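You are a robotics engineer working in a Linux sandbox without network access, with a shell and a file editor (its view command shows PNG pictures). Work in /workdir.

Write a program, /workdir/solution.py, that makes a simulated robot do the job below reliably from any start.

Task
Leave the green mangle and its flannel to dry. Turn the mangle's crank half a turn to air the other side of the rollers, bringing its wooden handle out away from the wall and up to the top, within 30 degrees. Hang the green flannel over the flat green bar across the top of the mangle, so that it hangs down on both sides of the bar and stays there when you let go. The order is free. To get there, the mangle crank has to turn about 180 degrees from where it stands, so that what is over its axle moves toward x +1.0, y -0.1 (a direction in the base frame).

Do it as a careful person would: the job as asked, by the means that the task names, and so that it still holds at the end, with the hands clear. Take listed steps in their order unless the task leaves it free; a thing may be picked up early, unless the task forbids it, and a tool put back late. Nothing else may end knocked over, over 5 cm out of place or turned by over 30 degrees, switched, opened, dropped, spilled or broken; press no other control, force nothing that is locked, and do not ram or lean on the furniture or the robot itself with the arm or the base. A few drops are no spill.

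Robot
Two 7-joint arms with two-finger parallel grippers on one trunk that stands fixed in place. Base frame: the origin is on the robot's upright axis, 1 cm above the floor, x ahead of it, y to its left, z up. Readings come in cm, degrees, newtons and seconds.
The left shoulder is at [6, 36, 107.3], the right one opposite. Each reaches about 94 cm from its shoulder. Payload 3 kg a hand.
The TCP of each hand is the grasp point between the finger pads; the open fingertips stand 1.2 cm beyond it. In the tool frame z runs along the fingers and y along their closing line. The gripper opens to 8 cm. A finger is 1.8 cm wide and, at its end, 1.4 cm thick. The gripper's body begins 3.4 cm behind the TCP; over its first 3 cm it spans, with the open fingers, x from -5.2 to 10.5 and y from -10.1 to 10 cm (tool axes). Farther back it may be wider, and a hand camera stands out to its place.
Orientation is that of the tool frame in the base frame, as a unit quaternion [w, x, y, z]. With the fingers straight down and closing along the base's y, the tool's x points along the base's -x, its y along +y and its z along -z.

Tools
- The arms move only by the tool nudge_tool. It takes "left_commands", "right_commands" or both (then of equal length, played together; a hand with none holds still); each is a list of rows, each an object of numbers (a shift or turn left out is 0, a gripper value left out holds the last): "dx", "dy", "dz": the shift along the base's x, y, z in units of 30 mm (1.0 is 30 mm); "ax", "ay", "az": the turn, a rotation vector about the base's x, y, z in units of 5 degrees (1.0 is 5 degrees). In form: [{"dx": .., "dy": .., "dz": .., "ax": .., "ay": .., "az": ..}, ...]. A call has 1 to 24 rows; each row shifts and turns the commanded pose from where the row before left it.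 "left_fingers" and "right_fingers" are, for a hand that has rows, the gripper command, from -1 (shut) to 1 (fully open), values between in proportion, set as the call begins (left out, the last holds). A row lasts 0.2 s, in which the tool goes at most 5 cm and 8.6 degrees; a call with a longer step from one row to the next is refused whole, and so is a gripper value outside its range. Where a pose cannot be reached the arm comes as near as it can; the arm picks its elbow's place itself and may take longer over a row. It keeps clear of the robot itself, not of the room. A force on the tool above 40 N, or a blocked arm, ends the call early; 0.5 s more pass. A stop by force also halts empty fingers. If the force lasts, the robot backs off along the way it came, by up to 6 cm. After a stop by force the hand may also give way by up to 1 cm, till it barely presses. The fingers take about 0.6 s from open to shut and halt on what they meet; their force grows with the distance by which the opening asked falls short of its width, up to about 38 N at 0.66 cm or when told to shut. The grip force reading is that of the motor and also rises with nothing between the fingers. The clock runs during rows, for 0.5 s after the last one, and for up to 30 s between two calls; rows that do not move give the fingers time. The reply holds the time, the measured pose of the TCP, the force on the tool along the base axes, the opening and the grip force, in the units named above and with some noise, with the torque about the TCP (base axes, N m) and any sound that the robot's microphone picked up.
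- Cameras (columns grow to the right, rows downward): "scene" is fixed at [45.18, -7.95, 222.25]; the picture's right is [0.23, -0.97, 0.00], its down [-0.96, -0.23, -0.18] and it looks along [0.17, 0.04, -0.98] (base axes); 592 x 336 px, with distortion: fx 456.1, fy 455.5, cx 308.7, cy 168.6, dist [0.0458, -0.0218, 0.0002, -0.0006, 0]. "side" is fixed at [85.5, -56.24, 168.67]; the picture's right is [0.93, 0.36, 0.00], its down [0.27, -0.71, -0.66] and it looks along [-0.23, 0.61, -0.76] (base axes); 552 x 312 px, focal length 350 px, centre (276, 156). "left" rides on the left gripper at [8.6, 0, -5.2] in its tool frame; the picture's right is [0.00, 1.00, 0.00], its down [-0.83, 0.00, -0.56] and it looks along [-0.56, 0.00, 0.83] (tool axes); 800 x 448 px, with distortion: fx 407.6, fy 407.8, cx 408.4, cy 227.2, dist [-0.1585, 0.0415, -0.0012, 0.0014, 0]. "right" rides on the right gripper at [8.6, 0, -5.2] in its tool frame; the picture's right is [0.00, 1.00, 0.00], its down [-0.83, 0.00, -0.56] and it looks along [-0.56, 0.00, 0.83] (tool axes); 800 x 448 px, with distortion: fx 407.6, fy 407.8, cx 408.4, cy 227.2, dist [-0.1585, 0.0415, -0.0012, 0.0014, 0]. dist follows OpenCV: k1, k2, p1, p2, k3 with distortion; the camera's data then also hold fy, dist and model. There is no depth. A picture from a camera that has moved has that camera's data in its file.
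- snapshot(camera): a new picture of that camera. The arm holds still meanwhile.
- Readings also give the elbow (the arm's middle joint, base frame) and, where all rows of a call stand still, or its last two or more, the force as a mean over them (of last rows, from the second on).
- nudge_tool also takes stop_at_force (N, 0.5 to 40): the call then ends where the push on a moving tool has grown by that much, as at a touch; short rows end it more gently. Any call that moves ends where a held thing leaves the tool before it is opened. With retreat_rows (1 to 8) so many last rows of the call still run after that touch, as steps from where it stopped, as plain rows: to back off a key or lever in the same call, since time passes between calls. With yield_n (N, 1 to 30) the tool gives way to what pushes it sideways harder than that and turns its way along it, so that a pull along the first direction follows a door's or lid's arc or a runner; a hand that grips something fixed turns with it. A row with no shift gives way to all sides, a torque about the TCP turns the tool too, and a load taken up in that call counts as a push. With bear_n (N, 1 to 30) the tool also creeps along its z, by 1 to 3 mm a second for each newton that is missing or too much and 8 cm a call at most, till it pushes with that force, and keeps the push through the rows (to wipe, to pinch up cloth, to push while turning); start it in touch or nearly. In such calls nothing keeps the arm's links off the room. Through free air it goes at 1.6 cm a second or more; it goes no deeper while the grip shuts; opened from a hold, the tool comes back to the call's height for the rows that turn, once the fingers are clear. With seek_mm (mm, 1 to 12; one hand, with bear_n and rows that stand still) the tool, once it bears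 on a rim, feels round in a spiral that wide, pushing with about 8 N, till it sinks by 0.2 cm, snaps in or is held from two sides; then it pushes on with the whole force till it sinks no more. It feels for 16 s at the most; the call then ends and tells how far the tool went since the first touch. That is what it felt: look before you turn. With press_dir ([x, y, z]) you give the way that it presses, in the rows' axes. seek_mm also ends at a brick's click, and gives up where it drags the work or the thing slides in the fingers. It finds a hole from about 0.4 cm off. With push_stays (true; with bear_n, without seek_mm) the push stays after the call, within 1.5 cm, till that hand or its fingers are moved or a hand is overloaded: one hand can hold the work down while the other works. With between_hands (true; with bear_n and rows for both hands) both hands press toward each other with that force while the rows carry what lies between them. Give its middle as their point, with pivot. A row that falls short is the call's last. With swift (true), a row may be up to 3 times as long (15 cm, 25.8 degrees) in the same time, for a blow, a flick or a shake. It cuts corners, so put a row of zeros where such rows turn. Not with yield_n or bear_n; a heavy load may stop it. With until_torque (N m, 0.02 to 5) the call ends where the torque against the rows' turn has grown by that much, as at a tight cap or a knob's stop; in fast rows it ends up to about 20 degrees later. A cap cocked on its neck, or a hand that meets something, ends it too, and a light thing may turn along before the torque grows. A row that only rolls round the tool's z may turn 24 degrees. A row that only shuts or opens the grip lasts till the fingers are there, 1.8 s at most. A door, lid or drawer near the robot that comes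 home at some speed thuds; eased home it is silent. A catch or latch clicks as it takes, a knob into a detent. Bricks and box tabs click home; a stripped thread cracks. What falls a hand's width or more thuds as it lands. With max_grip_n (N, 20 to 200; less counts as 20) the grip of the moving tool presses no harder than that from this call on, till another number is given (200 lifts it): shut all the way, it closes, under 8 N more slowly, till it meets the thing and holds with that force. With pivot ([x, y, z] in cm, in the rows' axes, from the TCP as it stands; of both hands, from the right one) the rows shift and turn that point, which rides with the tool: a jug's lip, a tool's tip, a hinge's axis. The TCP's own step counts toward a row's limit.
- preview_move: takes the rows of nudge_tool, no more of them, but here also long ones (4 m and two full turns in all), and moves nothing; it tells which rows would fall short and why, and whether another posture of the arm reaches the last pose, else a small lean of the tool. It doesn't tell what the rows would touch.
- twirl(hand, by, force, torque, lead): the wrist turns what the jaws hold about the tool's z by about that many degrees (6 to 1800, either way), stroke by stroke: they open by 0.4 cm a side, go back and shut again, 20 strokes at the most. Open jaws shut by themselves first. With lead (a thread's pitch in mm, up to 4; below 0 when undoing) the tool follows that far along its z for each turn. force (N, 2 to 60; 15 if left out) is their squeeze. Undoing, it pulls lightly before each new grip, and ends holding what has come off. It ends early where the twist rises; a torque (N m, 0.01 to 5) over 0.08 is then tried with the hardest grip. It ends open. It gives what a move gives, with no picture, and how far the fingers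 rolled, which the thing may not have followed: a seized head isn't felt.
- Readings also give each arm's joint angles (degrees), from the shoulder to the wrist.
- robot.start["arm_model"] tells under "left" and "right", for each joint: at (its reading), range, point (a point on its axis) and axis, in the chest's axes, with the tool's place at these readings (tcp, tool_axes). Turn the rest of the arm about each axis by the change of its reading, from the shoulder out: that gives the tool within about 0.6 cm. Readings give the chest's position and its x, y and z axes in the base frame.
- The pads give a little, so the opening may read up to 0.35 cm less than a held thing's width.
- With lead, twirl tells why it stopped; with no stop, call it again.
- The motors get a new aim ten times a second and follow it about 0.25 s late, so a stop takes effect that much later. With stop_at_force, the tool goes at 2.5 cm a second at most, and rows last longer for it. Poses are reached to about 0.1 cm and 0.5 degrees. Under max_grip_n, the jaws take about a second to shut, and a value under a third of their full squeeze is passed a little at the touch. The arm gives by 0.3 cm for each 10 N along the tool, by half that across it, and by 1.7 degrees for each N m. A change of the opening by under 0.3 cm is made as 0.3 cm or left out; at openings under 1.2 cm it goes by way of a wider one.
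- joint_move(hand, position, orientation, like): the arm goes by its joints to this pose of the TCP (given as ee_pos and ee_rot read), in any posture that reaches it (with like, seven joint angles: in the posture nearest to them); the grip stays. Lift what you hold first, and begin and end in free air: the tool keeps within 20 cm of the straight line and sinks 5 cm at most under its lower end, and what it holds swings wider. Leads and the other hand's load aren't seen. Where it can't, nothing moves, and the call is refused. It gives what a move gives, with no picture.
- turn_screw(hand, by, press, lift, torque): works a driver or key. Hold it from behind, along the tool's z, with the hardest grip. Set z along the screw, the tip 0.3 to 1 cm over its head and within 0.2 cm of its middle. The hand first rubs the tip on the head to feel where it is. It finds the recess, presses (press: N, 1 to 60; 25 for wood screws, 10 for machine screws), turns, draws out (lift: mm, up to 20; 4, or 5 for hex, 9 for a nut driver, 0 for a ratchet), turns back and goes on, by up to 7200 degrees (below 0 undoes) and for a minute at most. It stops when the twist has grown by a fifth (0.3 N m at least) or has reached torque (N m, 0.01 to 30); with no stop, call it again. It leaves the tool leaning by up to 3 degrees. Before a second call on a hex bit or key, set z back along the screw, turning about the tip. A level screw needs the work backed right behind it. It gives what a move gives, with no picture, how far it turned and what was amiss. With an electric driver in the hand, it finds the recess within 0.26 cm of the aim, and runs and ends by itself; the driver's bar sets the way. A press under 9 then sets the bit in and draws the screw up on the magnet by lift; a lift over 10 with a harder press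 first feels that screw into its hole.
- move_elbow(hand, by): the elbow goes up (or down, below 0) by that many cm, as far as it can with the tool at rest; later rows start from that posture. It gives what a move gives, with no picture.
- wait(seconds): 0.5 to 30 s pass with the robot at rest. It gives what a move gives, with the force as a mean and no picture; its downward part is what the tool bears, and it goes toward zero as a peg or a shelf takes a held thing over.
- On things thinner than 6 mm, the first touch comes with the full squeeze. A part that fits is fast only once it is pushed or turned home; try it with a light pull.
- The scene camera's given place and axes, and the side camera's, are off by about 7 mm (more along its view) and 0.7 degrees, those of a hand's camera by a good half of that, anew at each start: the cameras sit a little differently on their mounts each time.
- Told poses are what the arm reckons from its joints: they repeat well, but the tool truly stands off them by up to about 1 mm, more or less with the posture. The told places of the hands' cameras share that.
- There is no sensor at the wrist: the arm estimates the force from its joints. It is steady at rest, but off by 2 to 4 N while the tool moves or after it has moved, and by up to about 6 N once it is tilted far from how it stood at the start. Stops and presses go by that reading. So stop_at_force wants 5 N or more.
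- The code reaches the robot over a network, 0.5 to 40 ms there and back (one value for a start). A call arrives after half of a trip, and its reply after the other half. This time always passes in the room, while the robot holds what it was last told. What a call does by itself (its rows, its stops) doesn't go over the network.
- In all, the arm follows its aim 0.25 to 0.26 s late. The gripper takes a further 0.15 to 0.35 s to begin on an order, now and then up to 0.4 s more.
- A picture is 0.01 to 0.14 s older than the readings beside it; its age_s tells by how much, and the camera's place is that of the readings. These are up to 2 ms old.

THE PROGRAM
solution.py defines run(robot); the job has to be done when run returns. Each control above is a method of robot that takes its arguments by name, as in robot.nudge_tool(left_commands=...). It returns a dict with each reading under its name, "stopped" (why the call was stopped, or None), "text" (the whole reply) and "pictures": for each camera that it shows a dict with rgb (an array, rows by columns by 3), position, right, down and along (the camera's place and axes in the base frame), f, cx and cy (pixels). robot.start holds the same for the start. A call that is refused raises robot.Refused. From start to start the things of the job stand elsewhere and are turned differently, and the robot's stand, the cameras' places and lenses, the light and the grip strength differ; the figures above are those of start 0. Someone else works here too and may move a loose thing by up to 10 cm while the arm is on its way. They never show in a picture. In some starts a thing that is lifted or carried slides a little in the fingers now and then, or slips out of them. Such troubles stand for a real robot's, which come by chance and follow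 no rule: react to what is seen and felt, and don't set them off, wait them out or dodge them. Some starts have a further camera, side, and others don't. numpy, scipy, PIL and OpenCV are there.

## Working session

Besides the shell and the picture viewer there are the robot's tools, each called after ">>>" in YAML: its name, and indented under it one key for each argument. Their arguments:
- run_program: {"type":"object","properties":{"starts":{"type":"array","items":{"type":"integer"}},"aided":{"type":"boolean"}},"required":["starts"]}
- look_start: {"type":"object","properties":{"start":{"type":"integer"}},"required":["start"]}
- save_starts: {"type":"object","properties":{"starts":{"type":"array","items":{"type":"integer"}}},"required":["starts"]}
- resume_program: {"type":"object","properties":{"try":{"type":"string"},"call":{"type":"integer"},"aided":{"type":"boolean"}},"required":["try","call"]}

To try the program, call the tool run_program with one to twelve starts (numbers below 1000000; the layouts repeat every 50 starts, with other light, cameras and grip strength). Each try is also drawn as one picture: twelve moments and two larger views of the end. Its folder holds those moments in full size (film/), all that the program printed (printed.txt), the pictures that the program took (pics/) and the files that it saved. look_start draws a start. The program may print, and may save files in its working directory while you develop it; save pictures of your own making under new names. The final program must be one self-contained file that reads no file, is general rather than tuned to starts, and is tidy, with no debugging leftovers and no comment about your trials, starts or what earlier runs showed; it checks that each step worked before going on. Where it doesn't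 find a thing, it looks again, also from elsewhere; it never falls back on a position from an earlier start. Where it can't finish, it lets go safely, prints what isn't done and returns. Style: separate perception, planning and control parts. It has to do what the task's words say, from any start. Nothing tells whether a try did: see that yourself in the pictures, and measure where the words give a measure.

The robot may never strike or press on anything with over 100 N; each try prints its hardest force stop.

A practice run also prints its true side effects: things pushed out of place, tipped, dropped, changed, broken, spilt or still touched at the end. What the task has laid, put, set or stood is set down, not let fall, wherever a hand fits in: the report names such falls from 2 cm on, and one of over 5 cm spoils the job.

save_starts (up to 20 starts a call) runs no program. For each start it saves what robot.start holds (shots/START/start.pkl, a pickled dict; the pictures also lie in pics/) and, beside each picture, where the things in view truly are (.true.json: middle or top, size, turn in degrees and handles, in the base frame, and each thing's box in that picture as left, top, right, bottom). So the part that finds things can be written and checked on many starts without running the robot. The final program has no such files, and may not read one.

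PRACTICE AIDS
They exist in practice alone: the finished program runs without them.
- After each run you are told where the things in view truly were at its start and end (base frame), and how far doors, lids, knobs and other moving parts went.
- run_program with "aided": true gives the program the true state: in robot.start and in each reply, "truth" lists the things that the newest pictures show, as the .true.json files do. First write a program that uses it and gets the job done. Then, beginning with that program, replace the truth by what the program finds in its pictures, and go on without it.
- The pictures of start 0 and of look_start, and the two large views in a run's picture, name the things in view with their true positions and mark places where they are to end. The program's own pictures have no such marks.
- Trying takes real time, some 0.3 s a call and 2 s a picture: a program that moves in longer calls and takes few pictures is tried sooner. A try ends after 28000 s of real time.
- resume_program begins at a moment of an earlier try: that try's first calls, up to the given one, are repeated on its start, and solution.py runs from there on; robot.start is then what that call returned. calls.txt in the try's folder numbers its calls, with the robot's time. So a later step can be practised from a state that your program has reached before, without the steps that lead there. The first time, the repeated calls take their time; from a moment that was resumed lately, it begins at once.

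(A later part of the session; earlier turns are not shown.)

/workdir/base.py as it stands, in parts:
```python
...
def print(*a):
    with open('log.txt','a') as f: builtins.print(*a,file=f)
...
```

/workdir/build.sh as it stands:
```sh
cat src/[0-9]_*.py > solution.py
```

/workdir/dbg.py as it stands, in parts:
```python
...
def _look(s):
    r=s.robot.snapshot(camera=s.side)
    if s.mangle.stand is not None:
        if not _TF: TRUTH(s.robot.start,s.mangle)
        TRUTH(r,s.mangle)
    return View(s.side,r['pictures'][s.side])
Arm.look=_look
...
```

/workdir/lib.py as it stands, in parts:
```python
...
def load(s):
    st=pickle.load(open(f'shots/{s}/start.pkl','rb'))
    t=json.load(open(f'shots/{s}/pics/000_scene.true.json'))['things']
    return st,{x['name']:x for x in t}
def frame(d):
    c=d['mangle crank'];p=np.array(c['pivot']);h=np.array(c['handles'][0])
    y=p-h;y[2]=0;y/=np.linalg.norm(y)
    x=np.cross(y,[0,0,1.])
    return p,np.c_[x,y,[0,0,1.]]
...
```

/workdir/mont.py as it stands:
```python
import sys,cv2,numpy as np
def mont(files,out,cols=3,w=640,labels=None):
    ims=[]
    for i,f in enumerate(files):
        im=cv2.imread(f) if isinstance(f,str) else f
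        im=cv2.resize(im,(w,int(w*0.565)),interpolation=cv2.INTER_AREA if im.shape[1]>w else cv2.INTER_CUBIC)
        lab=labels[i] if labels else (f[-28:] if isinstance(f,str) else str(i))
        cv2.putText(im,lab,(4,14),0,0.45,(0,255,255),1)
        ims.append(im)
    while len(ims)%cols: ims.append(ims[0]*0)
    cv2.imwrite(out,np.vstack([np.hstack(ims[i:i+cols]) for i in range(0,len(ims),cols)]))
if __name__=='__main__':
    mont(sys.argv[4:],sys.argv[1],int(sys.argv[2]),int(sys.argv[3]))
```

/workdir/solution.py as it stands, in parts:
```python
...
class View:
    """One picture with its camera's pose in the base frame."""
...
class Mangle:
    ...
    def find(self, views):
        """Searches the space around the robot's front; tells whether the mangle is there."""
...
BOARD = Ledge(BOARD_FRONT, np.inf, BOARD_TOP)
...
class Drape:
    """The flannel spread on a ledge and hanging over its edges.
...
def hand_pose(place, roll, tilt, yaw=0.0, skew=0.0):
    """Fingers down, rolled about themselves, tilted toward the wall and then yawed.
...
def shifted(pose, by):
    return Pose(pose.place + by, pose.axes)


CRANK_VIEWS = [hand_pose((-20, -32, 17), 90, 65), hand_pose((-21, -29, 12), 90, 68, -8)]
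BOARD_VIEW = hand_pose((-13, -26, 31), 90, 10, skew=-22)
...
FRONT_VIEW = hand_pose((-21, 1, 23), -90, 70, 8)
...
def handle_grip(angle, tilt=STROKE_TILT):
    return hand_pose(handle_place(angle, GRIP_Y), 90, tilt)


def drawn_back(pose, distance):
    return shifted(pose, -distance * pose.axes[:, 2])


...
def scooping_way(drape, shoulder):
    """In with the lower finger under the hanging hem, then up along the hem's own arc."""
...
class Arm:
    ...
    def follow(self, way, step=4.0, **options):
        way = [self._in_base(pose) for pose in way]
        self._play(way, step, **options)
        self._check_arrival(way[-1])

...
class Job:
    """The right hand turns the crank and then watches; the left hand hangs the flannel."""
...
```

>>> run_program:
  starts: [0,1,2,3,4,5,6]
  aided: true

```text
start 0: the program ran to its end; ended at 33 s after 22 calls; force stops 0; side effects: none; picture: runs/020_start0/film.png
truly, at the start (base frame, cm): mangle crank middle [80.2, 5.1, 87.1], turned to 0.0 degrees (shut 0.0, open 360.0); green flannel middle [64.7, 8.7, 90.7], its own corners [[55.0, 2.1, 86.9], [74.1, -0.2, 91.1], [76.1, 14.7, 91.1], [55.7, 16.9, 88.4]], 100% lying open; mangle top roller middle [80.4, 7.3, 94.4], turned to 0.0 degrees (shut 0.0, open 360.0); cotton pads pack middle [76.5, 53.2, 122.7], turned -93.0 degrees; cotton pads pack middle [76.6, 53.2, 120.5], turned -93.0 degrees; blue duster middle [94.1, -51.2, 144.3], its own corners [[102.2, -43.6, 144.3], [87.5, -42.9, 144.7], [86.3, -58.5, 144.3], [101.1, -59.3, 144.3]], 100% lying open; cotton pads pack middle [82.1, 52.9, 120.5], turned -94.0 degrees; cotton pads pack middle [82.2, 52.9, 122.7], turned -95.0 degrees
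truly, at the end (base frame, cm): mangle crank middle [80.2, 5.1, 87.1], turned to 0.0 degrees (shut 0.0, open 360.0); green flannel middle [61.9, 9.9, 91.4], its own corners [[55.3, 3.7, 90.0], [65.0, 1.1, 91.1], [68.9, 15.6, 91.1], [58.6, 17.9, 91.1]], 55% lying open; mangle top roller middle [80.4, 7.3, 94.4], turned to 0.0 degrees (shut 0.0, open 360.0); toilet roll middle [99.6, -12.6, 148.9], turned -89.0 degrees; blue duster middle [94.1, -51.2, 144.3], its own corners [[102.2, -43.6, 144.3], [87.5, -42.9, 144.7], [86.3, -58.5, 144.3], [101.1, -59.3, 144.3]], 100% lying open; washing-up liquid middle [102.2, -28.6, 155.3], turned -88.0 degrees; cotton pads pack middle [76.6, 53.2, 120.5], turned -93.0 degrees; cotton pads pack middle [76.5, 53.2, 122.7], turned -93.0 degrees
truly, parts that move: mangle crank turns from 0 (shut) to 360 (open) degrees: 0 at the start, 0 to 0 on the way, 0 at the end; mangle top roller turns from 0 (shut) to 360 (open) degrees: 0 at the start, 0 to 0 on the way, 0 at the end

start 1: the program ran to its end; ended at 33 s after 22 calls; force stops 0; side effects: mangle flannel on the floor; picture: runs/020_start1/film.png
truly, at the start (base frame, cm): mangle crank middle [74.7, 10.7, 87.5], turned to 0.0 degrees (shut 0.0, open 360.0); green flannel middle [59.0, 13.4, 91.1], its own corners [[49.7, 6.1, 87.3], [69.0, 5.1, 91.5], [70.0, 20.1, 91.5], [49.5, 21.0, 88.8]], 100% lying open; mangle top roller middle [74.7, 13.0, 94.8], turned to 0.0 degrees (shut 0.0, open 360.0); cotton pads pack middle [84.8, 58.4, 123.1], turned -91.0 degrees; cotton pads crate middle [76.4, 63.0, 121.7], turned -91.0 degrees
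truly, at the end (base frame, cm): mangle crank middle [74.7, 10.7, 87.5], turned to 0.0 degrees (shut 0.0, open 360.0); green flannel middle [51.5, 11.4, -0.3], its own corners [[51.5, -1.9, -0.3], [39.9, 15.7, -0.1], [51.4, 24.2, -0.3], [63.3, 6.7, -0.3]], 100% lying open; mangle top roller middle [74.7, 13.0, 94.8], turned to 0.0 degrees (shut 0.0, open 360.0); toilet roll middle [95.2, -5.7, 149.3], turned -85.0 degrees
truly, parts that move: mangle crank turns from 0 (shut) to 360 (open) degrees: 0 at the start, 0 to 0 on the way, 0 at the end; mangle top roller turns from 0 (shut) to 360 (open) degrees: 0 at the start, 0 to 0 on the way, 0 at the end

start 2: the program ran to its end; ended at 34 s after 22 calls; force stops 0; side effects: none; picture: runs/020_start2/film.png
truly, at the start (base frame, cm): mangle crank middle [70.2, 20.0, 89.1], turned to 0.0 degrees (shut 0.0, open 360.0); green flannel middle [54.3, 20.6, 92.6], its own corners [[46.0, 12.2, 88.9], [65.3, 13.6, 93.1], [64.3, 28.6, 93.1], [43.9, 26.9, 90.4]], 100% lying open; cotton pads pack middle [57.3, 66.5, 124.7], turned -82.0 degrees; cotton pads pack middle [62.9, 67.2, 124.7], turned -84.0 degrees; mangle top roller middle [69.9, 22.2, 96.4], turned to 0.0 degrees (shut 0.0, open 360.0); cotton pads pack middle [68.4, 67.8, 124.7], turned -85.0 degrees; cotton pads crate middle [65.1, 72.0, 123.2], turned -83.0 degrees
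truly, at the end (base frame, cm): mangle crank middle [70.2, 20.0, 89.1], turned to 0.0 degrees (shut 0.0, open 360.0); green flannel middle [53.5, 20.7, 92.2], its own corners [[47.4, 12.0, 87.6], [64.0, 14.3, 93.1], [62.7, 29.2, 93.1], [44.8, 26.5, 88.0]], 86% lying open; mangle top roller middle [69.9, 22.2, 96.4], turned to 0.0 degrees (shut 0.0, open 360.0); toilet roll middle [92.6, 6.4, 150.9], turned -78.0 degrees; blue duster middle [94.7, -32.6, 146.3], its own corners [[101.2, -23.6, 146.3], [86.6, -25.7, 146.6], [88.5, -41.2, 146.3], [103.0, -39.2, 146.3]], 100% lying open; cotton pads pack middle [57.3, 66.5, 124.7], turned -82.0 degrees
truly, parts that move: mangle crank turns from 0 (shut) to 360 (open) degrees: 0 at the start, 0 to 0 on the way, 0 at the end; mangle top roller turns from 0 (shut) to 360 (open) degrees: 0 at the start, 0 to 0 on the way, 0 at the end

start 3: the program ran to its end; ended at 36 s after 22 calls; force stops 0; side effects: none; picture: runs/020_start3/film.png
truly, at the start (base frame, cm): mangle crank middle [72.6, 9.6, 88.5], turned to 0.0 degrees (shut 0.0, open 360.0); green flannel middle [56.9, 12.0, 92.1], its own corners [[47.7, 4.5, 88.3], [67.0, 3.8, 92.5], [67.7, 18.8, 92.5], [47.3, 19.4, 89.8]], 100% lying open; cotton pads pack middle [65.0, 57.3, 124.1], turned -89.0 degrees; cotton pads pack middle [70.6, 57.4, 124.1], turned -90.0 degrees; mangle top roller middle [72.6, 11.9, 95.8], turned to 0.0 degrees (shut 0.0, open 360.0); cotton pads pack middle [76.1, 57.3, 124.1], turned -91.0 degrees
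truly, at the end (base frame, cm): mangle crank middle [72.6, 9.6, 88.5], turned to 0.0 degrees (shut 0.0, open 360.0); green flannel middle [63.4, 11.8, 93.5], its own corners [[53.5, 7.4, 92.5], [67.9, 5.7, 92.5], [67.9, 18.8, 92.5], [61.7, 18.2, 96.0]], 55% lying open; mangle top roller middle [72.6, 11.9, 95.8], turned to 0.0 degrees (shut 0.0, open 360.0); toilet roll middle [93.4, -6.4, 150.3], turned -84.0 degrees; blue duster middle [91.2, -45.4, 145.7], its own corners [[98.6, -37.1, 145.7], [83.9, -37.6, 146.1], [84.0, -53.3, 145.7], [98.7, -52.8, 145.7]], 100% lying open; cotton pads pack middle [65.0, 57.3, 124.1], turned -89.0 degrees
truly, parts that move: mangle crank turns from 0 (shut) to 360 (open) degrees: 0 at the start, 0 to 0 on the way, 0 at the end; mangle top roller turns from 0 (shut) to 360 (open) degrees: 0 at the start, 0 to 0 on the way, 0 at the end

start 4: the program crashed; ended at 7 s after 4 calls; force stops 0; side effects: none; picture: runs/020_start4/film.png
truly, at the start (base frame, cm): mangle crank middle [78.6, 16.1, 87.2], turned to 0.0 degrees (shut 0.0, open 360.0); green flannel middle [62.8, 17.3, 90.7], its own corners [[54.1, 9.3, 87.0], [73.4, 10.0, 91.2], [73.0, 25.0, 91.2], [52.6, 24.1, 88.5]], 100% lying open; cotton pads pack middle [67.6, 63.1, 122.8], turned -85.0 degrees; mangle top roller middle [78.4, 18.3, 94.5], turned to 0.0 degrees (shut 0.0, open 360.0)
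truly, at the end (base frame, cm): mangle crank middle [78.6, 16.1, 87.2], turned to 0.0 degrees (shut 0.0, open 360.0); green flannel middle [62.8, 17.3, 90.7], its own corners [[54.1, 9.3, 87.0], [73.4, 10.0, 91.2], [73.0, 25.0, 91.2], [52.6, 24.1, 88.5]], 100% lying open; mangle top roller middle [78.4, 18.3, 94.5], turned to 0.0 degrees (shut 0.0, open 360.0); cotton pads pack middle [67.6, 63.1, 122.8], turned -85.0 degrees
truly, parts that move: mangle crank turns from 0 (shut) to 360 (open) degrees: 0 at the start, 0 to 0 on the way, 0 at the end; mangle top roller turns from 0 (shut) to 360 (open) degrees: 0 at the start, 0 to 0 on the way, 0 at the end
Traceback (most recent call last):
  File "solution.py", line 699, in run
    L.swing(FRONT_VIEW,LEFT_POSTURE);m.refine(L.look())
    ~~~~~~~^^^^^^^^^^^^^^^^^^^^^^^^^
  File "solution.py", line 658, in _swing
    try: _s(s,*a,**k)
         ~~^^^^^^^^^^
  File "solution.py", line 544, in swing
    self.reply = self.robot.joint_move(
                 ~~~~~~~~~~~~~~~~~~~~~^
Refused: it found no way there; nothing moved

start 5: the program ran to its end; ended at 40 s after 22 calls; force stops 0; side effects: none; picture: runs/020_start5/film.png
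truly, at the start (base frame, cm): mangle crank middle [78.7, 11.9, 89.0], turned to 0.0 degrees (shut 0.0, open 360.0); green flannel middle [62.9, 13.1, 92.5], its own corners [[54.3, 5.0, 88.8], [73.6, 5.8, 92.9], [73.2, 20.8, 92.9], [52.7, 19.8, 90.2]], 100% lying open
truly, at the end (base frame, cm): mangle crank middle [78.7, 11.9, 89.0], turned to 0.0 degrees (shut 0.0, open 360.0); green flannel middle [76.5, 14.7, 101.6], its own corners [[83.6, 7.0, 106.0], [74.0, 7.1, 92.9], [74.6, 21.9, 92.6], [82.5, 22.0, 105.9]], 50% lying open; mangle top roller middle [78.6, 14.2, 96.2], turned to 0.0 degrees (shut 0.0, open 360.0); toilet roll middle [100.7, -2.5, 150.7], turned -80.0 degrees; blue duster middle [101.4, -41.5, 146.1], its own corners [[108.2, -32.7, 146.1], [93.5, -34.3, 146.5], [94.9, -49.9, 146.2], [109.5, -48.4, 146.1]], 100% lying open; washing-up liquid middle [105.8, -17.9, 157.1], turned -79.0 degrees; cotton pads pack middle [67.5, 58.9, 124.5], turned -84.0 degrees
truly, parts that move: mangle crank turns from 0 (shut) to 360 (open) degrees: 0 at the start, 0 to 0 on the way, 0 at the end; mangle top roller turns from 0 (shut) to 360 (open) degrees: 0 at the start, 0 to 0 on the way, 0 at the end

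start 6: the program ran to its end; ended at 39 s after 23 calls; force stops 0; side effects: none; picture: runs/020_start6/film.png
truly, at the start (base frame, cm): mangle crank middle [72.2, 15.0, 88.9], turned to 0.0 degrees (shut 0.0, open 360.0); green flannel middle [56.4, 16.4, 92.4], its own corners [[47.7, 8.5, 88.7], [67.0, 8.9, 92.9], [66.8, 23.9, 92.9], [46.4, 23.3, 90.2]], 100% lying open; mangle top roller middle [72.1, 17.2, 96.2], turned to 0.0 degrees (shut 0.0, open 360.0); cotton pads crate middle [69.9, 67.2, 123.0], turned -86.0 degrees
truly, at the end (base frame, cm): mangle crank middle [72.2, 15.0, 88.9], turned to 0.0 degrees (shut 0.0, open 360.0); green flannel middle [69.5, 17.9, 101.6], its own corners [[77.2, 10.5, 105.9], [66.1, 10.1, 92.9], [67.7, 24.8, 92.9], [76.1, 25.4, 105.9]], 55% lying open; mangle top roller middle [72.1, 17.2, 96.2], turned to 0.0 degrees (shut 0.0, open 360.0)
truly, parts that move: mangle crank turns from 0 (shut) to 360 (open) degrees: 0 at the start, 0 to 0 on the way, 0 at the end; mangle top roller turns from 0 (shut) to 360 (open) degrees: 0 at the start, 0 to 0 on the way, 0 at the end
```

```bash
cd /workdir && cat runs/020_start4/log.txt | cut -c1-200; python - <<'E'
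from lib import *
st,d=load(4);p,R=frame(d);print((np.array(st['left_ee_pos'])-p)@R,st['left_joint angles'])
E
for s in 0 2 3 5 6; do grep "T flannel" runs/020_start$s/log.txt | tail -1; done
python mont.py v/m.png 4 500 $(for s in 0 2 3 5 6; do ls runs/020_start$s/pics/*t.png | tail -4; done)
```

```text
N right t 5.1 p [-12.96 -26.01  31.09] F [1.5 0.5 1. ] w 8.01 q [13, 11, 7, 93, 19, 62, -83] 
  T crank 0.0 err [ 0.29 -0.12 -0.69] -0.25
  T flannel [-15.6   0.2   2.6] [[-24.9, -7.1, -1.1], [-5.6, -7.9, 3.1], [-4.9, 7.1, 3.1], [-25.3, 7.8, 0.4]] top 3.7
  T crank 0.0 err [ 0.29 -0.12 -0.69] -0.25
  T flannel [-15.6   0.2   2.6] [[-24.9, -7.1, -1.1], [-5.6, -7.9, 3.1], [-4.9, 7.1, 3.1], [-25.3, 7.8, 0.4]] top 3.7
N left t 6.6 p [-31.     8.75  38.11] F [-0.2 -1.3 -1.6] w 7.0 q [6, -24, 7, 115, 3, 88, 13] 
J left t 6.6 p [-31.     8.75  38.11] F [-0.2 -1.3 -1.6] w 7.0 q [6, -24, 7, 115, 3, 88, 13] 
[-30.80514878   8.93897695  37.74      ] [6.5, -23.6, 6.8, 115.3, 2.7, 88.2, 12.7]
  T flannel [-18.6   1.1   3.4] [[-24.7, -5.6, 2.0], [-14.9, -7.4, 3.1], [-12.1, 7.4, 3.1], [-22.6, 8.8, 3.1]] top 4.4
  T flannel [-16.5   0.4   2.2] [[-23.5, -7.5, -2.4], [-6.8, -7.2, 3.1], [-6.3, 7.8, 3.1], [-24.4, 7.2, -2.0]] top 3.9
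  T flannel [-9.2 -0.   4.1] [[-19.1, -4.4, 3.1], [-4.7, -6.2, 3.1], [-4.7, 6.9, 3.1], [-10.9, 6.4, 6.6]] top 6.6
  T flannel [-2.1  0.7 11.8] [[4.4, -7.6, 16.2], [-5.2, -6.7, 3.1], [-3.4, 8.0, 2.8], [4.5, 7.5, 16.1]] top 17.3
  T flannel [-2.6  0.9 11.8] [[4.7, -7.0, 16.1], [-6.4, -6.7, 3.1], [-3.9, 7.9, 3.1], [4.5, 7.9, 16.1]] top 17.0
```

View /workdir/v/m.png

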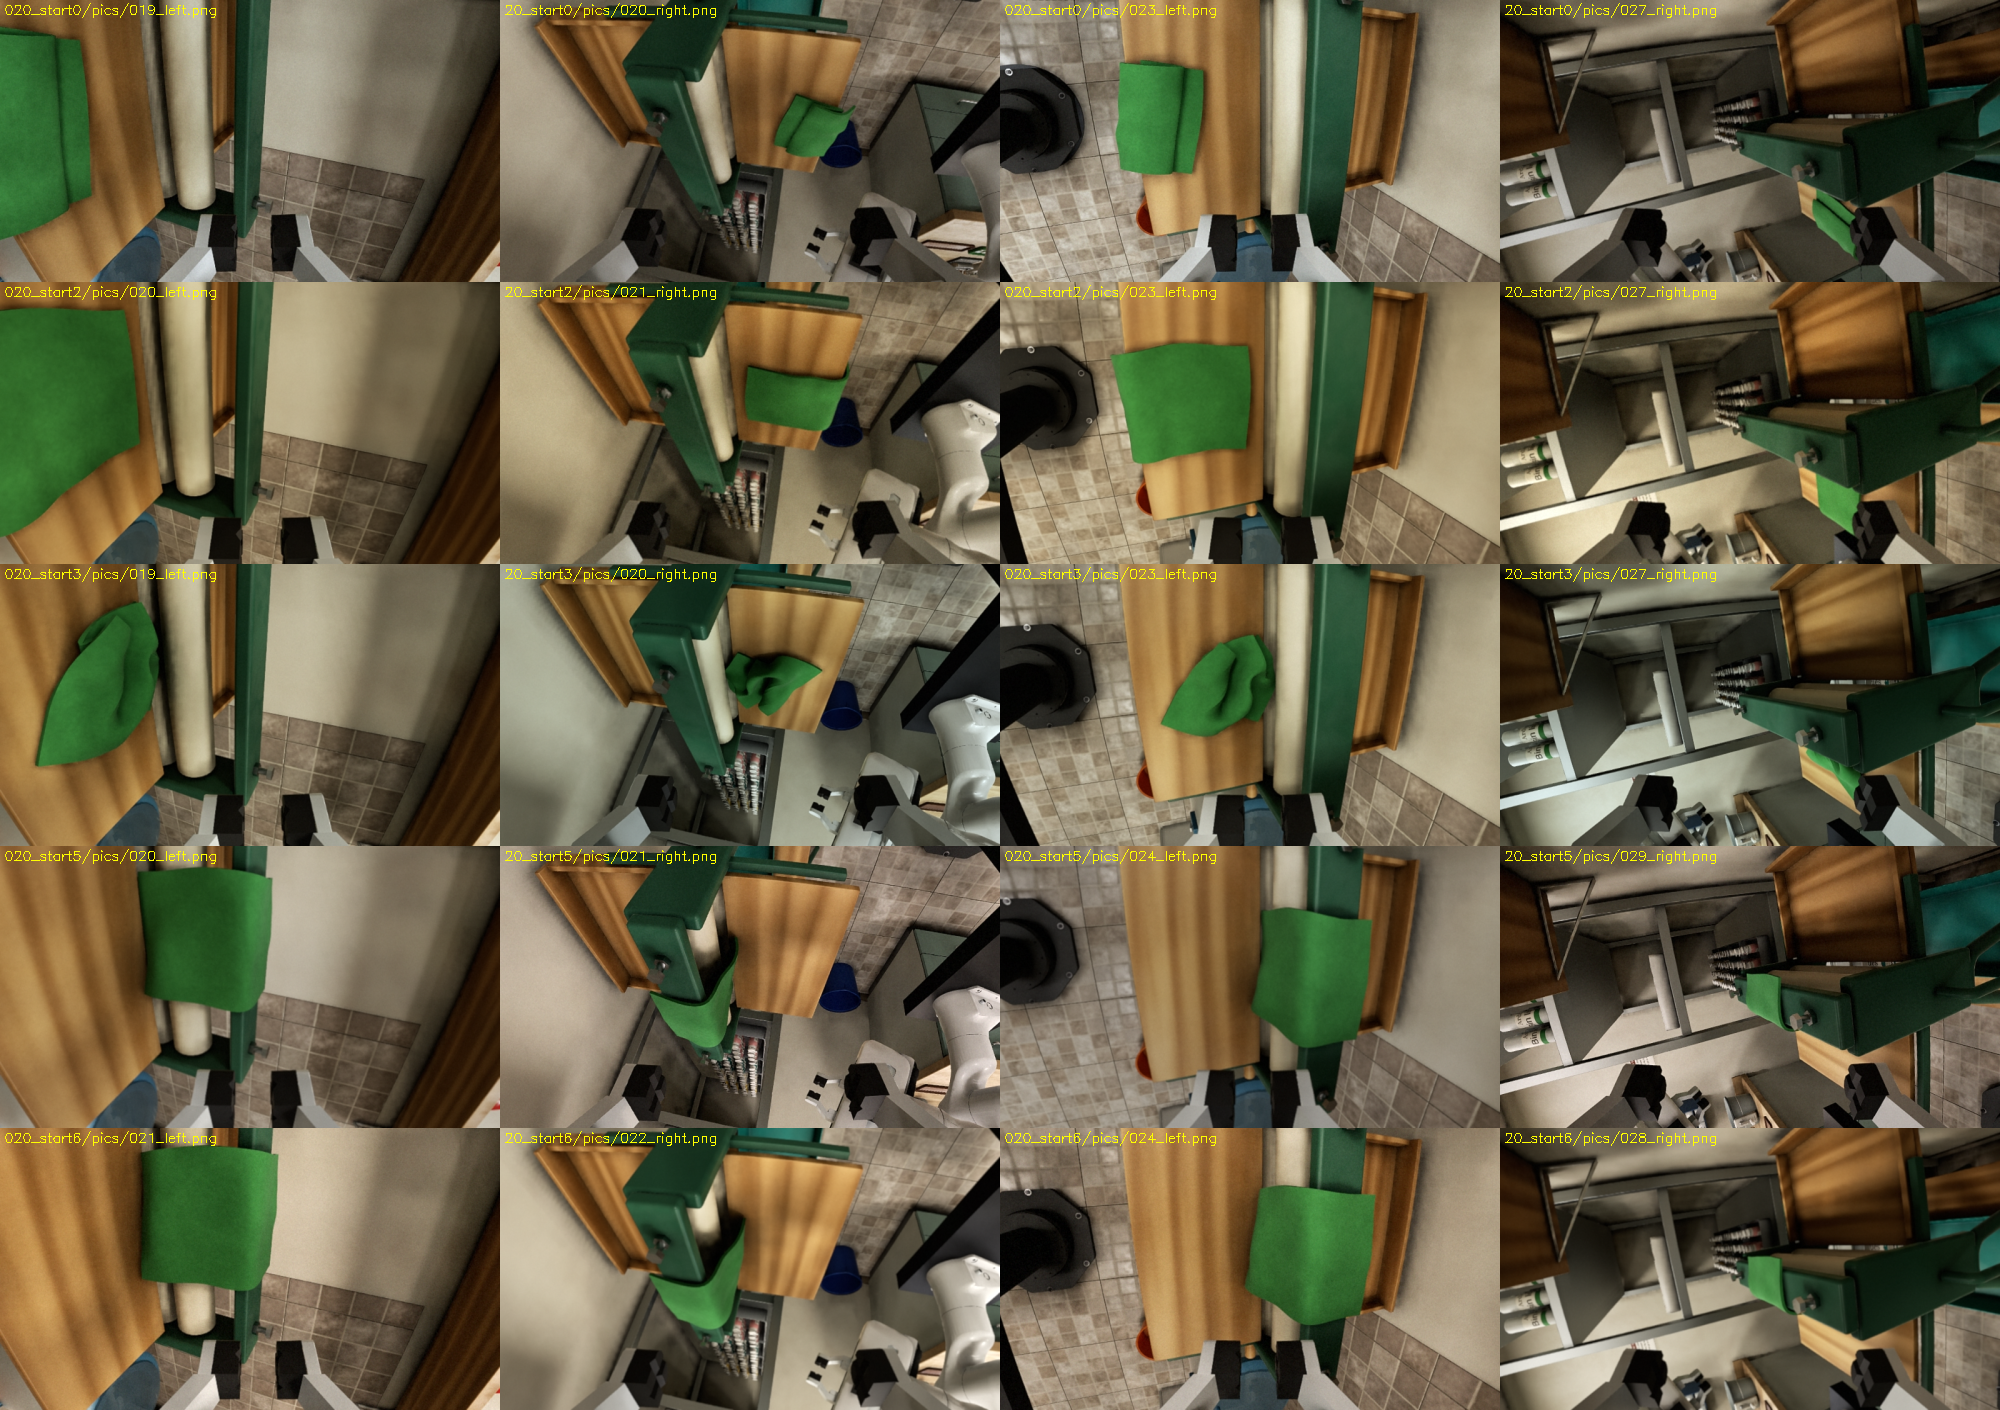

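```bash
cd /workdir && python - <<'E'
from lib import *
import os
rows=[]
for s in sorted(map(int,os.listdir('shots'))):
    if s>=50: continue
    st,d=load(s);p,R=frame(d)
    rows.append((s,*((np.array([6,36,107.3])-p)@R).round(0)[:2],*((np.array([6,-36,107.3])-p)@R).round(0)[:2]))
print(' '.join('%d:(%d,%d|%d,%d)'%r for r in sorted(rows,key=lambda r:r[1])))
E
grep -h "^J" runs/010_start{0,7,127,112}/log.txt | cut -c1-130
cat > exp.py <<'E'
def run(robot):
    j = Job(robot)
    L, R, m, sil = j.left, j.right, j.mangle, j.silhouette
    TOP = hand_pose((-15,2,31),-90,20,skew=15)
    views = [View(camera, picture) for camera, picture in robot.start["pictures"].items()]
    assert m.find(views)
    RD=hand_pose((-20,-33,24),90,48,0,25); LD=hand_pose((-19,3,27),-90,48,0,25)
    try:
        R.follow([BOARD_VIEW]); L.follow([TOP])
        R.follow([hand_pose((-17,-30,28),90,15,0,10),RD]); R.follow([CRANK_VIEWS[0]]); R.follow([drawn_back(handle_grip(0),9)]); R.follow([CRANK_VIEWS[0]]); R.follow([BOARD_VIEW])
        L.follow([LD]); L.follow([FRONT_VIEW])
        w,skew=scooping_way(Drape(BOARD,np.array([-16,0,-3,70,70.])),L.shoulder)
        L.follow([shifted(w[0],12*Z),w[0]])
        L.follow([shifted(w[0],12*Z),FRONT_VIEW,LD,TOP])
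    except Trouble as e: print(e)
E
sh build.sh; cat dbg.py which.py exp.py >> solution.py
```

```text
29:(-78,20|-69,-51) 0:(-76,23|-71,-49) 23:(-76,27|-69,-44) 49:(-75,25|-73,-47) 22:(-74,23|-66,-48) 8:(-72,24|-71,-48) 19:(-72,26|-76,-46) 27:(-72,28|-63,-43) 28:(-72,28|-64,-43) 4:(-71,23|-76,-49) 5:(-71,28|-76,-44) 25:(-71,29|-66,-43) 17:(-70,20|-71,-52) 18:(-70,26|-74,-46) 1:(-69,22|-68,-50) 13:(-69,22|-71,-50) 30:(-69,27|-71,-45) 32:(-69,24|-76,-48) 34:(-69,25|-78,-47) 7:(-68,25|-64,-47) 20:(-68,24|-69,-48) 21:(-68,21|-75,-50) 24:(-68,25|-76,-47) 37:(-68,19|-72,-53) 39:(-68,21|-73,-51) 15:(-67,20|-69,-52) 31:(-67,21|-72,-51) 38:(-67,27|-72,-45) 3:(-66,25|-67,-47) 9:(-66,20|-72,-52) 11:(-66,23|-70,-49) 12:(-66,21|-62,-51) 36:(-66,25|-70,-47) 47:(-66,26|-66,-46) 48:(-66,23|-72,-49) 6:(-65,23|-69,-49) 10:(-65,22|-72,-50) 26:(-65,21|-72,-51) 33:(-65,27|-68,-45) 35:(-65,22|-72,-50) 14:(-64,26|-65,-46) 2:(-62,21|-70,-50) 16:(-62,18|-70,-53)
J right t 9.0 p [-20.01 -32.    16.96] F [ 1.8 -2.   2. ] w 7.99 q [4, -9, 11, 142, -133, 23, 55] 
J right t 46.1 p [-20.   -31.92  16.98] F [ 0.7 -1.9  0. ] w 4.56 q [5, -9, 9, 142, -132, 22, 54] 
J left t 54.2 p [-21.04   1.03  23.03] F [-1.  -0.5  1. ] w 7.01 q [6, -6, 23, 132, -112, 31, 40] 
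J right t 9.3 p [-20.03 -32.01  17.02] F [-0.3  0.3  1. ] w 8.01 q [14, -23, 2, 155, -130, 23, 52] 
J right t 49.1 p [-20.04 -32.01  17.02] F [-0.6  0.2 -0.5] w 4.57 q [14, -23, 2, 155, -131, 22, 52] 
J left t 56.7 p [-21.04   1.03  22.95] F [ 0.7 -0.6 -2.7] w 7.0 q [14, -19, 21, 144, -102, 34, 37] 
J right t 8.8 p [-20.03 -31.98  16.99] F [ 1.9 -3.   1.4] w 8.01 q [13, -28, -8, 157, -134, 20, 48] 
J right t 51.5 p [-19.93 -32.04  16.99] F [-0.  -2.8  1. ] w 4.56 q [12, -28, -7, 157, -134, 19, 49] 
J left t 59.0 p [-21.03   0.98  22.94] F [ 0.8 -1.5  3. ] w 6.99 q [15, -10, 25, 135, -100, 36, 33] 
J right t 8.9 p [-20.03 -31.99  17.02] F [ 2.5 -0.3  1. ] w 8.01 q [15, -24, 7, 155, -121, 25, 48] 
J right t 47.1 p [-19.98 -32.01  16.99] F [ 3.2 -1.6  0.6] w 4.58 q [14, -24, 8, 155, -122, 25, 49] 
J left t 54.2 p [-21.05   0.99  23.05] F [-0.  -1.3 -0.4] w 6.99 q [15, -24, 16, 149, -106, 30, 38] 
```

>>> run_program:
  starts: [29,4,16,27,12]
  aided: true

```text
start 29: the program ran to its end; ended at 27 s after 11 calls; force stops 0; side effects: none; picture: runs/021_start29/film.png
truly, at the start (base frame, cm): mangle crank middle [80.8, 4.2, 88.8], turned to 0.0 degrees (shut 0.0, open 360.0); green flannel middle [65.5, 8.5, 92.4], its own corners [[55.5, 2.3, 88.6], [74.6, -0.8, 92.8], [77.1, 14.0, 92.8], [56.9, 17.1, 90.1]], 100% lying open; cotton pads pack middle [79.2, 52.5, 124.4], turned -96.0 degrees
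truly, at the end (base frame, cm): mangle crank middle [80.8, 4.2, 88.8], turned to 0.0 degrees (shut 0.0, open 360.0); green flannel middle [65.5, 8.5, 92.4], its own corners [[55.5, 2.3, 88.6], [74.6, -0.8, 92.8], [77.1, 14.0, 92.8], [56.9, 17.1, 90.1]], 100% lying open; mangle top roller middle [81.1, 6.5, 96.1], turned to 0.0 degrees (shut 0.0, open 360.0); cotton pads pack middle [79.2, 52.5, 124.4], turned -96.0 degrees
truly, parts that move: mangle crank turns from 0 (shut) to 360 (open) degrees: 0 at the start, 0 to 0 on the way, 0 at the end; mangle top roller turns from 0 (shut) to 360 (open) degrees: 0 at the start, 0 to 0 on the way, 0 at the end; spin dryer lid turns from 0 (shut) to 100 (open) degrees: -0 at the start, -0 to -0 on the way, -0 at the end; spin dryer switch turns from 0 (shut) to 20 (open) degrees: -0 at the start, -0 to -0 on the way, -0 at the end

start 4: the program ran to its end; ended at 27 s after 11 calls; force stops 0; side effects: none; picture: runs/021_start4/film.png
truly, at the start (base frame, cm): mangle crank middle [78.6, 16.1, 87.2], turned to 0.0 degrees (shut 0.0, open 360.0); green flannel middle [62.8, 17.3, 90.7], its own corners [[54.1, 9.3, 87.0], [73.4, 10.0, 91.2], [73.0, 25.0, 91.2], [52.6, 24.1, 88.5]], 100% lying open; cotton pads pack middle [67.6, 63.1, 122.8], turned -85.0 degrees; mangle top roller middle [78.4, 18.3, 94.5], turned to 0.0 degrees (shut 0.0, open 360.0)
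truly, at the end (base frame, cm): mangle crank middle [78.6, 16.1, 87.2], turned to 0.0 degrees (shut 0.0, open 360.0); green flannel middle [62.8, 17.3, 90.7], its own corners [[54.1, 9.3, 87.0], [73.4, 10.0, 91.2], [73.0, 25.0, 91.2], [52.6, 24.1, 88.5]], 100% lying open; mangle top roller middle [78.4, 18.3, 94.5], turned to 0.0 degrees (shut 0.0, open 360.0); cotton pads pack middle [67.6, 63.1, 122.8], turned -85.0 degrees
truly, parts that move: mangle crank turns from 0 (shut) to 360 (open) degrees: 0 at the start, 0 to 0 on the way, 0 at the end; mangle top roller turns from 0 (shut) to 360 (open) degrees: 0 at the start, 0 to 0 on the way, 0 at the end; spin dryer lid turns from 0 (shut) to 100 (open) degrees: -0 at the start, -0 to -0 on the way, -0 at the end; spin dryer switch turns from 0 (shut) to 20 (open) degrees: -0 at the start, -0 to -0 on the way, -0 at the end

start 16: the program ran to its end; ended at 28 s after 11 calls; force stops 0; side effects: none; picture: runs/021_start16/film.png
truly, at the start (base frame, cm): mangle crank middle [70.2, 22.2, 88.7], turned to 0.0 degrees (shut 0.0, open 360.0); green flannel middle [54.3, 23.0, 92.2], its own corners [[45.9, 14.7, 88.5], [65.2, 15.9, 92.7], [64.4, 30.9, 92.7], [44.0, 29.4, 89.9]], 100% lying open; mangle top roller middle [70.0, 24.4, 96.0], turned to 0.0 degrees (shut 0.0, open 360.0); kitchen roll middle [92.1, 24.4, 157.1], turned -88.0 degrees; toilet roll middle [92.5, 8.3, 150.5], turned -78.0 degrees
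truly, at the end (base frame, cm): mangle crank middle [70.2, 22.2, 88.7], turned to 0.0 degrees (shut 0.0, open 360.0); green flannel middle [54.3, 23.0, 92.2], its own corners [[45.9, 14.7, 88.5], [65.2, 15.9, 92.7], [64.4, 30.9, 92.7], [44.0, 29.4, 89.9]], 100% lying open; mangle top roller middle [70.0, 24.4, 96.0], turned to 0.0 degrees (shut 0.0, open 360.0)
truly, parts that move: mangle crank turns from 0 (shut) to 360 (open) degrees: 0 at the start, 0 to 0 on the way, 0 at the end; mangle top roller turns from 0 (shut) to 360 (open) degrees: 0 at the start, 0 to 0 on the way, 0 at the end; spin dryer lid turns from 0 (shut) to 100 (open) degrees: -0 at the start, -0 to -0 on the way, -0 at the end; spin dryer switch turns from 0 (shut) to 20 (open) degrees: -0 at the start, -0 to -0 on the way, -0 at the end

start 27: the program ran to its end; ended at 28 s after 11 calls; force stops 0; side effects: none; picture: runs/021_start27/film.png
truly, at the start (base frame, cm): mangle crank middle [73.6, -2.9, 87.9], turned to 0.0 degrees (shut 0.0, open 360.0); green flannel middle [58.3, 1.5, 91.4], its own corners [[48.3, -4.7, 87.7], [67.3, -7.9, 91.9], [69.9, 6.9, 91.9], [49.7, 10.0, 89.2]], 100% lying open; blue duster middle [85.1, -59.8, 145.1], its own corners [[93.4, -52.5, 145.1], [78.8, -51.1, 145.4], [76.9, -66.7, 145.1], [91.6, -68.1, 145.1]], 100% lying open; cotton pads pack middle [72.1, 45.4, 123.5], turned -96.0 degrees
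truly, at the end (base frame, cm): mangle crank middle [73.6, -2.9, 87.9], turned to 0.0 degrees (shut 0.0, open 360.0); green flannel middle [58.3, 1.5, 91.4], its own corners [[48.3, -4.7, 87.7], [67.3, -7.9, 91.9], [69.9, 6.9, 91.9], [49.7, 10.0, 89.2]], 100% lying open; mangle top roller middle [73.9, -0.6, 95.2], turned to 0.0 degrees (shut 0.0, open 360.0); cotton pads pack middle [72.1, 45.4, 123.5], turned -96.0 degrees
truly, parts that move: mangle crank turns from 0 (shut) to 360 (open) degrees: 0 at the start, 0 to 0 on the way, 0 at the end; mangle top roller turns from 0 (shut) to 360 (open) degrees: 0 at the start, 0 to 0 on the way, 0 at the end; spin dryer lid turns from 0 (shut) to 100 (open) degrees: -0 at the start, -0 to -0 on the way, -0 at the end; spin dryer switch turns from 0 (shut) to 20 (open) degrees: -0 at the start, -0 to -0 on the way, -0 at the end

start 12: the program ran to its end; ended at 29 s after 11 calls; force stops 0; side effects: none; picture: runs/021_start12/film.png
truly, at the start (base frame, cm): mangle crank middle [70.7, 8.6, 88.1], turned to 0.0 degrees (shut 0.0, open 360.0); green flannel middle [55.2, 12.0, 91.6], its own corners [[45.6, 5.2, 87.9], [64.8, 3.2, 92.0], [66.5, 18.1, 92.0], [46.1, 20.0, 89.3]], 100% lying open; cotton pads pack middle [66.2, 56.7, 123.6], turned -92.0 degrees
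truly, at the end (base frame, cm): mangle crank middle [70.7, 8.6, 88.1], turned to 0.0 degrees (shut 0.0, open 360.0); green flannel middle [55.2, 12.0, 91.6], its own corners [[45.6, 5.2, 87.9], [64.8, 3.2, 92.0], [66.5, 18.1, 92.0], [46.1, 20.0, 89.3]], 100% lying open; mangle top roller middle [70.9, 10.9, 95.4], turned to 0.0 degrees (shut 0.0, open 360.0); cotton pads pack middle [66.2, 56.7, 123.6], turned -92.0 degrees
truly, parts that move: mangle crank turns from 0 (shut) to 360 (open) degrees: 0 at the start, 0 to 0 on the way, 0 at the end; mangle top roller turns from 0 (shut) to 360 (open) degrees: 0 at the start, 0 to 0 on the way, 0 at the end; spin dryer lid turns from 0 (shut) to 100 (open) degrees: -0 at the start, -0 to -0 on the way, -0 at the end; spin dryer switch turns from 0 (shut) to 20 (open) degrees: -0 at the start, -0 to -0 on the way, -0 at the end
```

```bash
cd /workdir && for s in 29 4 16 27 12; do echo $s; sed -e 's/ F \[[^]]*\] w [0-9.]*//' runs/021_start$s/log.txt | cut -c1-150; done
```

```text
29
N right t 4.8 p [-13.06 -25.99  31.05] q [12, 0, 1, 104, 20, 60, -80] 
N left t 7.9 p [-14.93   2.02  31.04] q [18, 10, 12, 91, -26, 68, -58] 
N right t 10.6 p [-20.02 -32.92  24.05] q [8, -15, 14, 136, -62, 48, -10] 
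N right t 11.9 p [-20.06 -31.85  17.02] q [4, -12, 11, 142, -126, 22, 49] 
N right t 14.0 p [ -8.63 -30.97 -11.48] q [6, 42, 9, 120, -155, 58, 76] 
N right t 16.2 p [-20.08 -31.96  17.03] q [4, -12, 11, 142, -126, 22, 50] 
N right t 18.7 p [-13.02 -25.93  31.09] q [37, 0, -25, 104, 20, 61, -80] 
N left t 20.1 p [-18.97   3.05  27.09] q [19, -2, 12, 119, -62, 48, -17] 
N left t 21.4 p [-21.     0.99  23.03] q [17, -5, 11, 130, -112, 29, 37] 
N left t 23.7 p [-30.02   0.61   1.49] q [22, 16, 16, 152, -152, 81, 80] 
N left t 27.4 p [-14.99   2.01  31.06] q [17, 10, 13, 91, -26, 68, -57] 
4
N right t 5.4 p [-12.98 -25.98  31.04] q [13, 11, 7, 93, 19, 62, -83] 
N left t 8.2 p [-14.92   1.98  30.95] q [13, 0, 10, 106, -25, 65, -52] 
N right t 10.7 p [-19.95 -33.05  24.05] q [20, -5, 8, 128, -68, 44, -9] 
N right t 12.0 p [-20.05 -32.01  17.04] q [16, 0, 4, 132, -136, 21, 55] 
N right t 14.1 p [ -8.6  -30.99 -11.29] q [17, 49, 5, 106, -158, 51, 77] 
N right t 16.2 p [-20.02 -31.98  17.05] q [15, 0, 5, 132, -136, 21, 55] 
N right t 18.9 p [-12.96 -25.98  31.09] q [15, 11, 5, 92, 20, 62, -83] 
N left t 20.2 p [-19.     3.    26.96] q [12, -10, 14, 129, -62, 50, -11] 
N left t 21.5 p [-21.     1.02  22.98] q [8, -13, 16, 141, -109, 34, 40] 
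N left t 23.6 p [-30.05   0.64   1.38] q [15, 19, 23, 158, -142, 91, 81] 
N left t 27.3 p [-14.95   1.99  30.86] q [12, 0, 10, 106, -24, 65, -52] 
16
N right t 5.1 p [-13.05 -25.99  31.03] q [28, 2, 0, 102, 20, 60, -78] 
N left t 7.8 p [-14.99   1.96  30.94] q [15, -18, 5, 123, -23, 65, -54] 
N right t 10.3 p [-20.   -32.88  23.98] q [27, -12, 11, 133, -62, 51, -8] 
N right t 11.7 p [-20.11 -31.91  17.01] q [22, -10, 8, 141, -123, 25, 48] 
N right t 13.9 p [ -8.68 -30.89 -11.33] q [25, 43, 6, 117, -152, 56, 76] 
N right t 16.0 p [-20.08 -31.9   16.94] q [22, -9, 8, 141, -122, 25, 46] 
N right t 18.5 p [-13.05 -25.9   30.97] q [53, 3, -26, 102, 21, 60, -79] 
N left t 20.0 p [-19.     2.94  26.98] q [7, -30, 16, 146, -53, 48, -18] 
N left t 21.3 p [-21.04   0.95  22.96] q [-4, -36, 22, 156, -101, 22, 36] 
N left t 23.9 p [-30.01   0.54   1.39] q [13, 15, 40, 164, -105, 98, 83] 
N left t 27.7 p [-15.04   1.97  30.95] q [23, -18, -2, 123, -25, 66, -52] 
27
N right t 4.9 p [-12.98 -26.06  31.01] q [18, -15, -10, 122, 19, 59, -85] 
N left t 8.2 p [-15.07   2.01  30.89] q [29, 4, 9, 99, -26, 69, -49] 
N right t 10.7 p [-19.95 -33.04  23.97] q [-5, -34, 20, 154, -55, 37, -18] 
N right t 12.2 p [-19.95 -32.06  17.01] q [0, -26, 8, 156, -141, 18, 61] 
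N right t 14.4 p [ -8.58 -31.01 -11.37] q [5, 36, 5, 136, -162, 66, 84] 
N right t 16.5 p [-20.   -32.01  16.97] q [1, -26, 7, 156, -140, 17, 60] 
N right t 19.7 p [-12.99 -25.96  31.02] q [78, -33, -59, 122, -14, 58, -61] 
N left t 21.0 p [-19.04   2.99  26.91] q [31, -5, 12, 123, -61, 56, -10] 
N left t 22.4 p [-21.04   0.95  22.93] q [28, -9, 13, 136, -103, 39, 35] 
N left t 24.6 p [-30.14   0.6    1.29] q [34, 19, 21, 153, -136, 88, 79] 
N left t 28.4 p [-15.07   1.96  30.89] q [27, 5, 11, 99, -26, 70, -49] 
12
N right t 5.2 p [-12.99 -26.02  31.01] q [24, -12, -5, 120, 19, 56, -78] 
N left t 8.2 p [-15.05   2.    30.99] q [21, -9, 9, 115, -23, 64, -52] 
N right t 10.7 p [-19.95 -33.01  23.92] q [7, -28, 22, 148, -55, 46, -10] 
N right t 12.1 p [-20.04 -31.92  16.96] q [0, -24, 21, 154, -125, 21, 55] 
N right t 14.4 p [ -8.61 -30.95 -11.45] q [5, 39, 17, 133, -155, 68, 76] 
N right t 16.6 p [-20.03 -32.04  16.96] q [1, -24, 20, 154, -124, 20, 53] 
N right t 19.2 p [-13.01 -25.92  30.93] q [54, -14, -32, 120, 10, 54, -72] 
N left t 20.6 p [-19.04   3.    27.03] q [16, -20, 18, 137, -58, 49, -13] 
N left t 21.9 p [-21.1    1.11  23.03] q [10, -24, 21, 148, -106, 29, 40] 
N left t 24.1 p [-30.12   0.59   1.47] q [16, 19, 39, 161, -124, 98, 80] 
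N left t 28.6 p [-15.05   2.02  31.03] q [19, -9, 11, 115, -23, 64, -53] 
```

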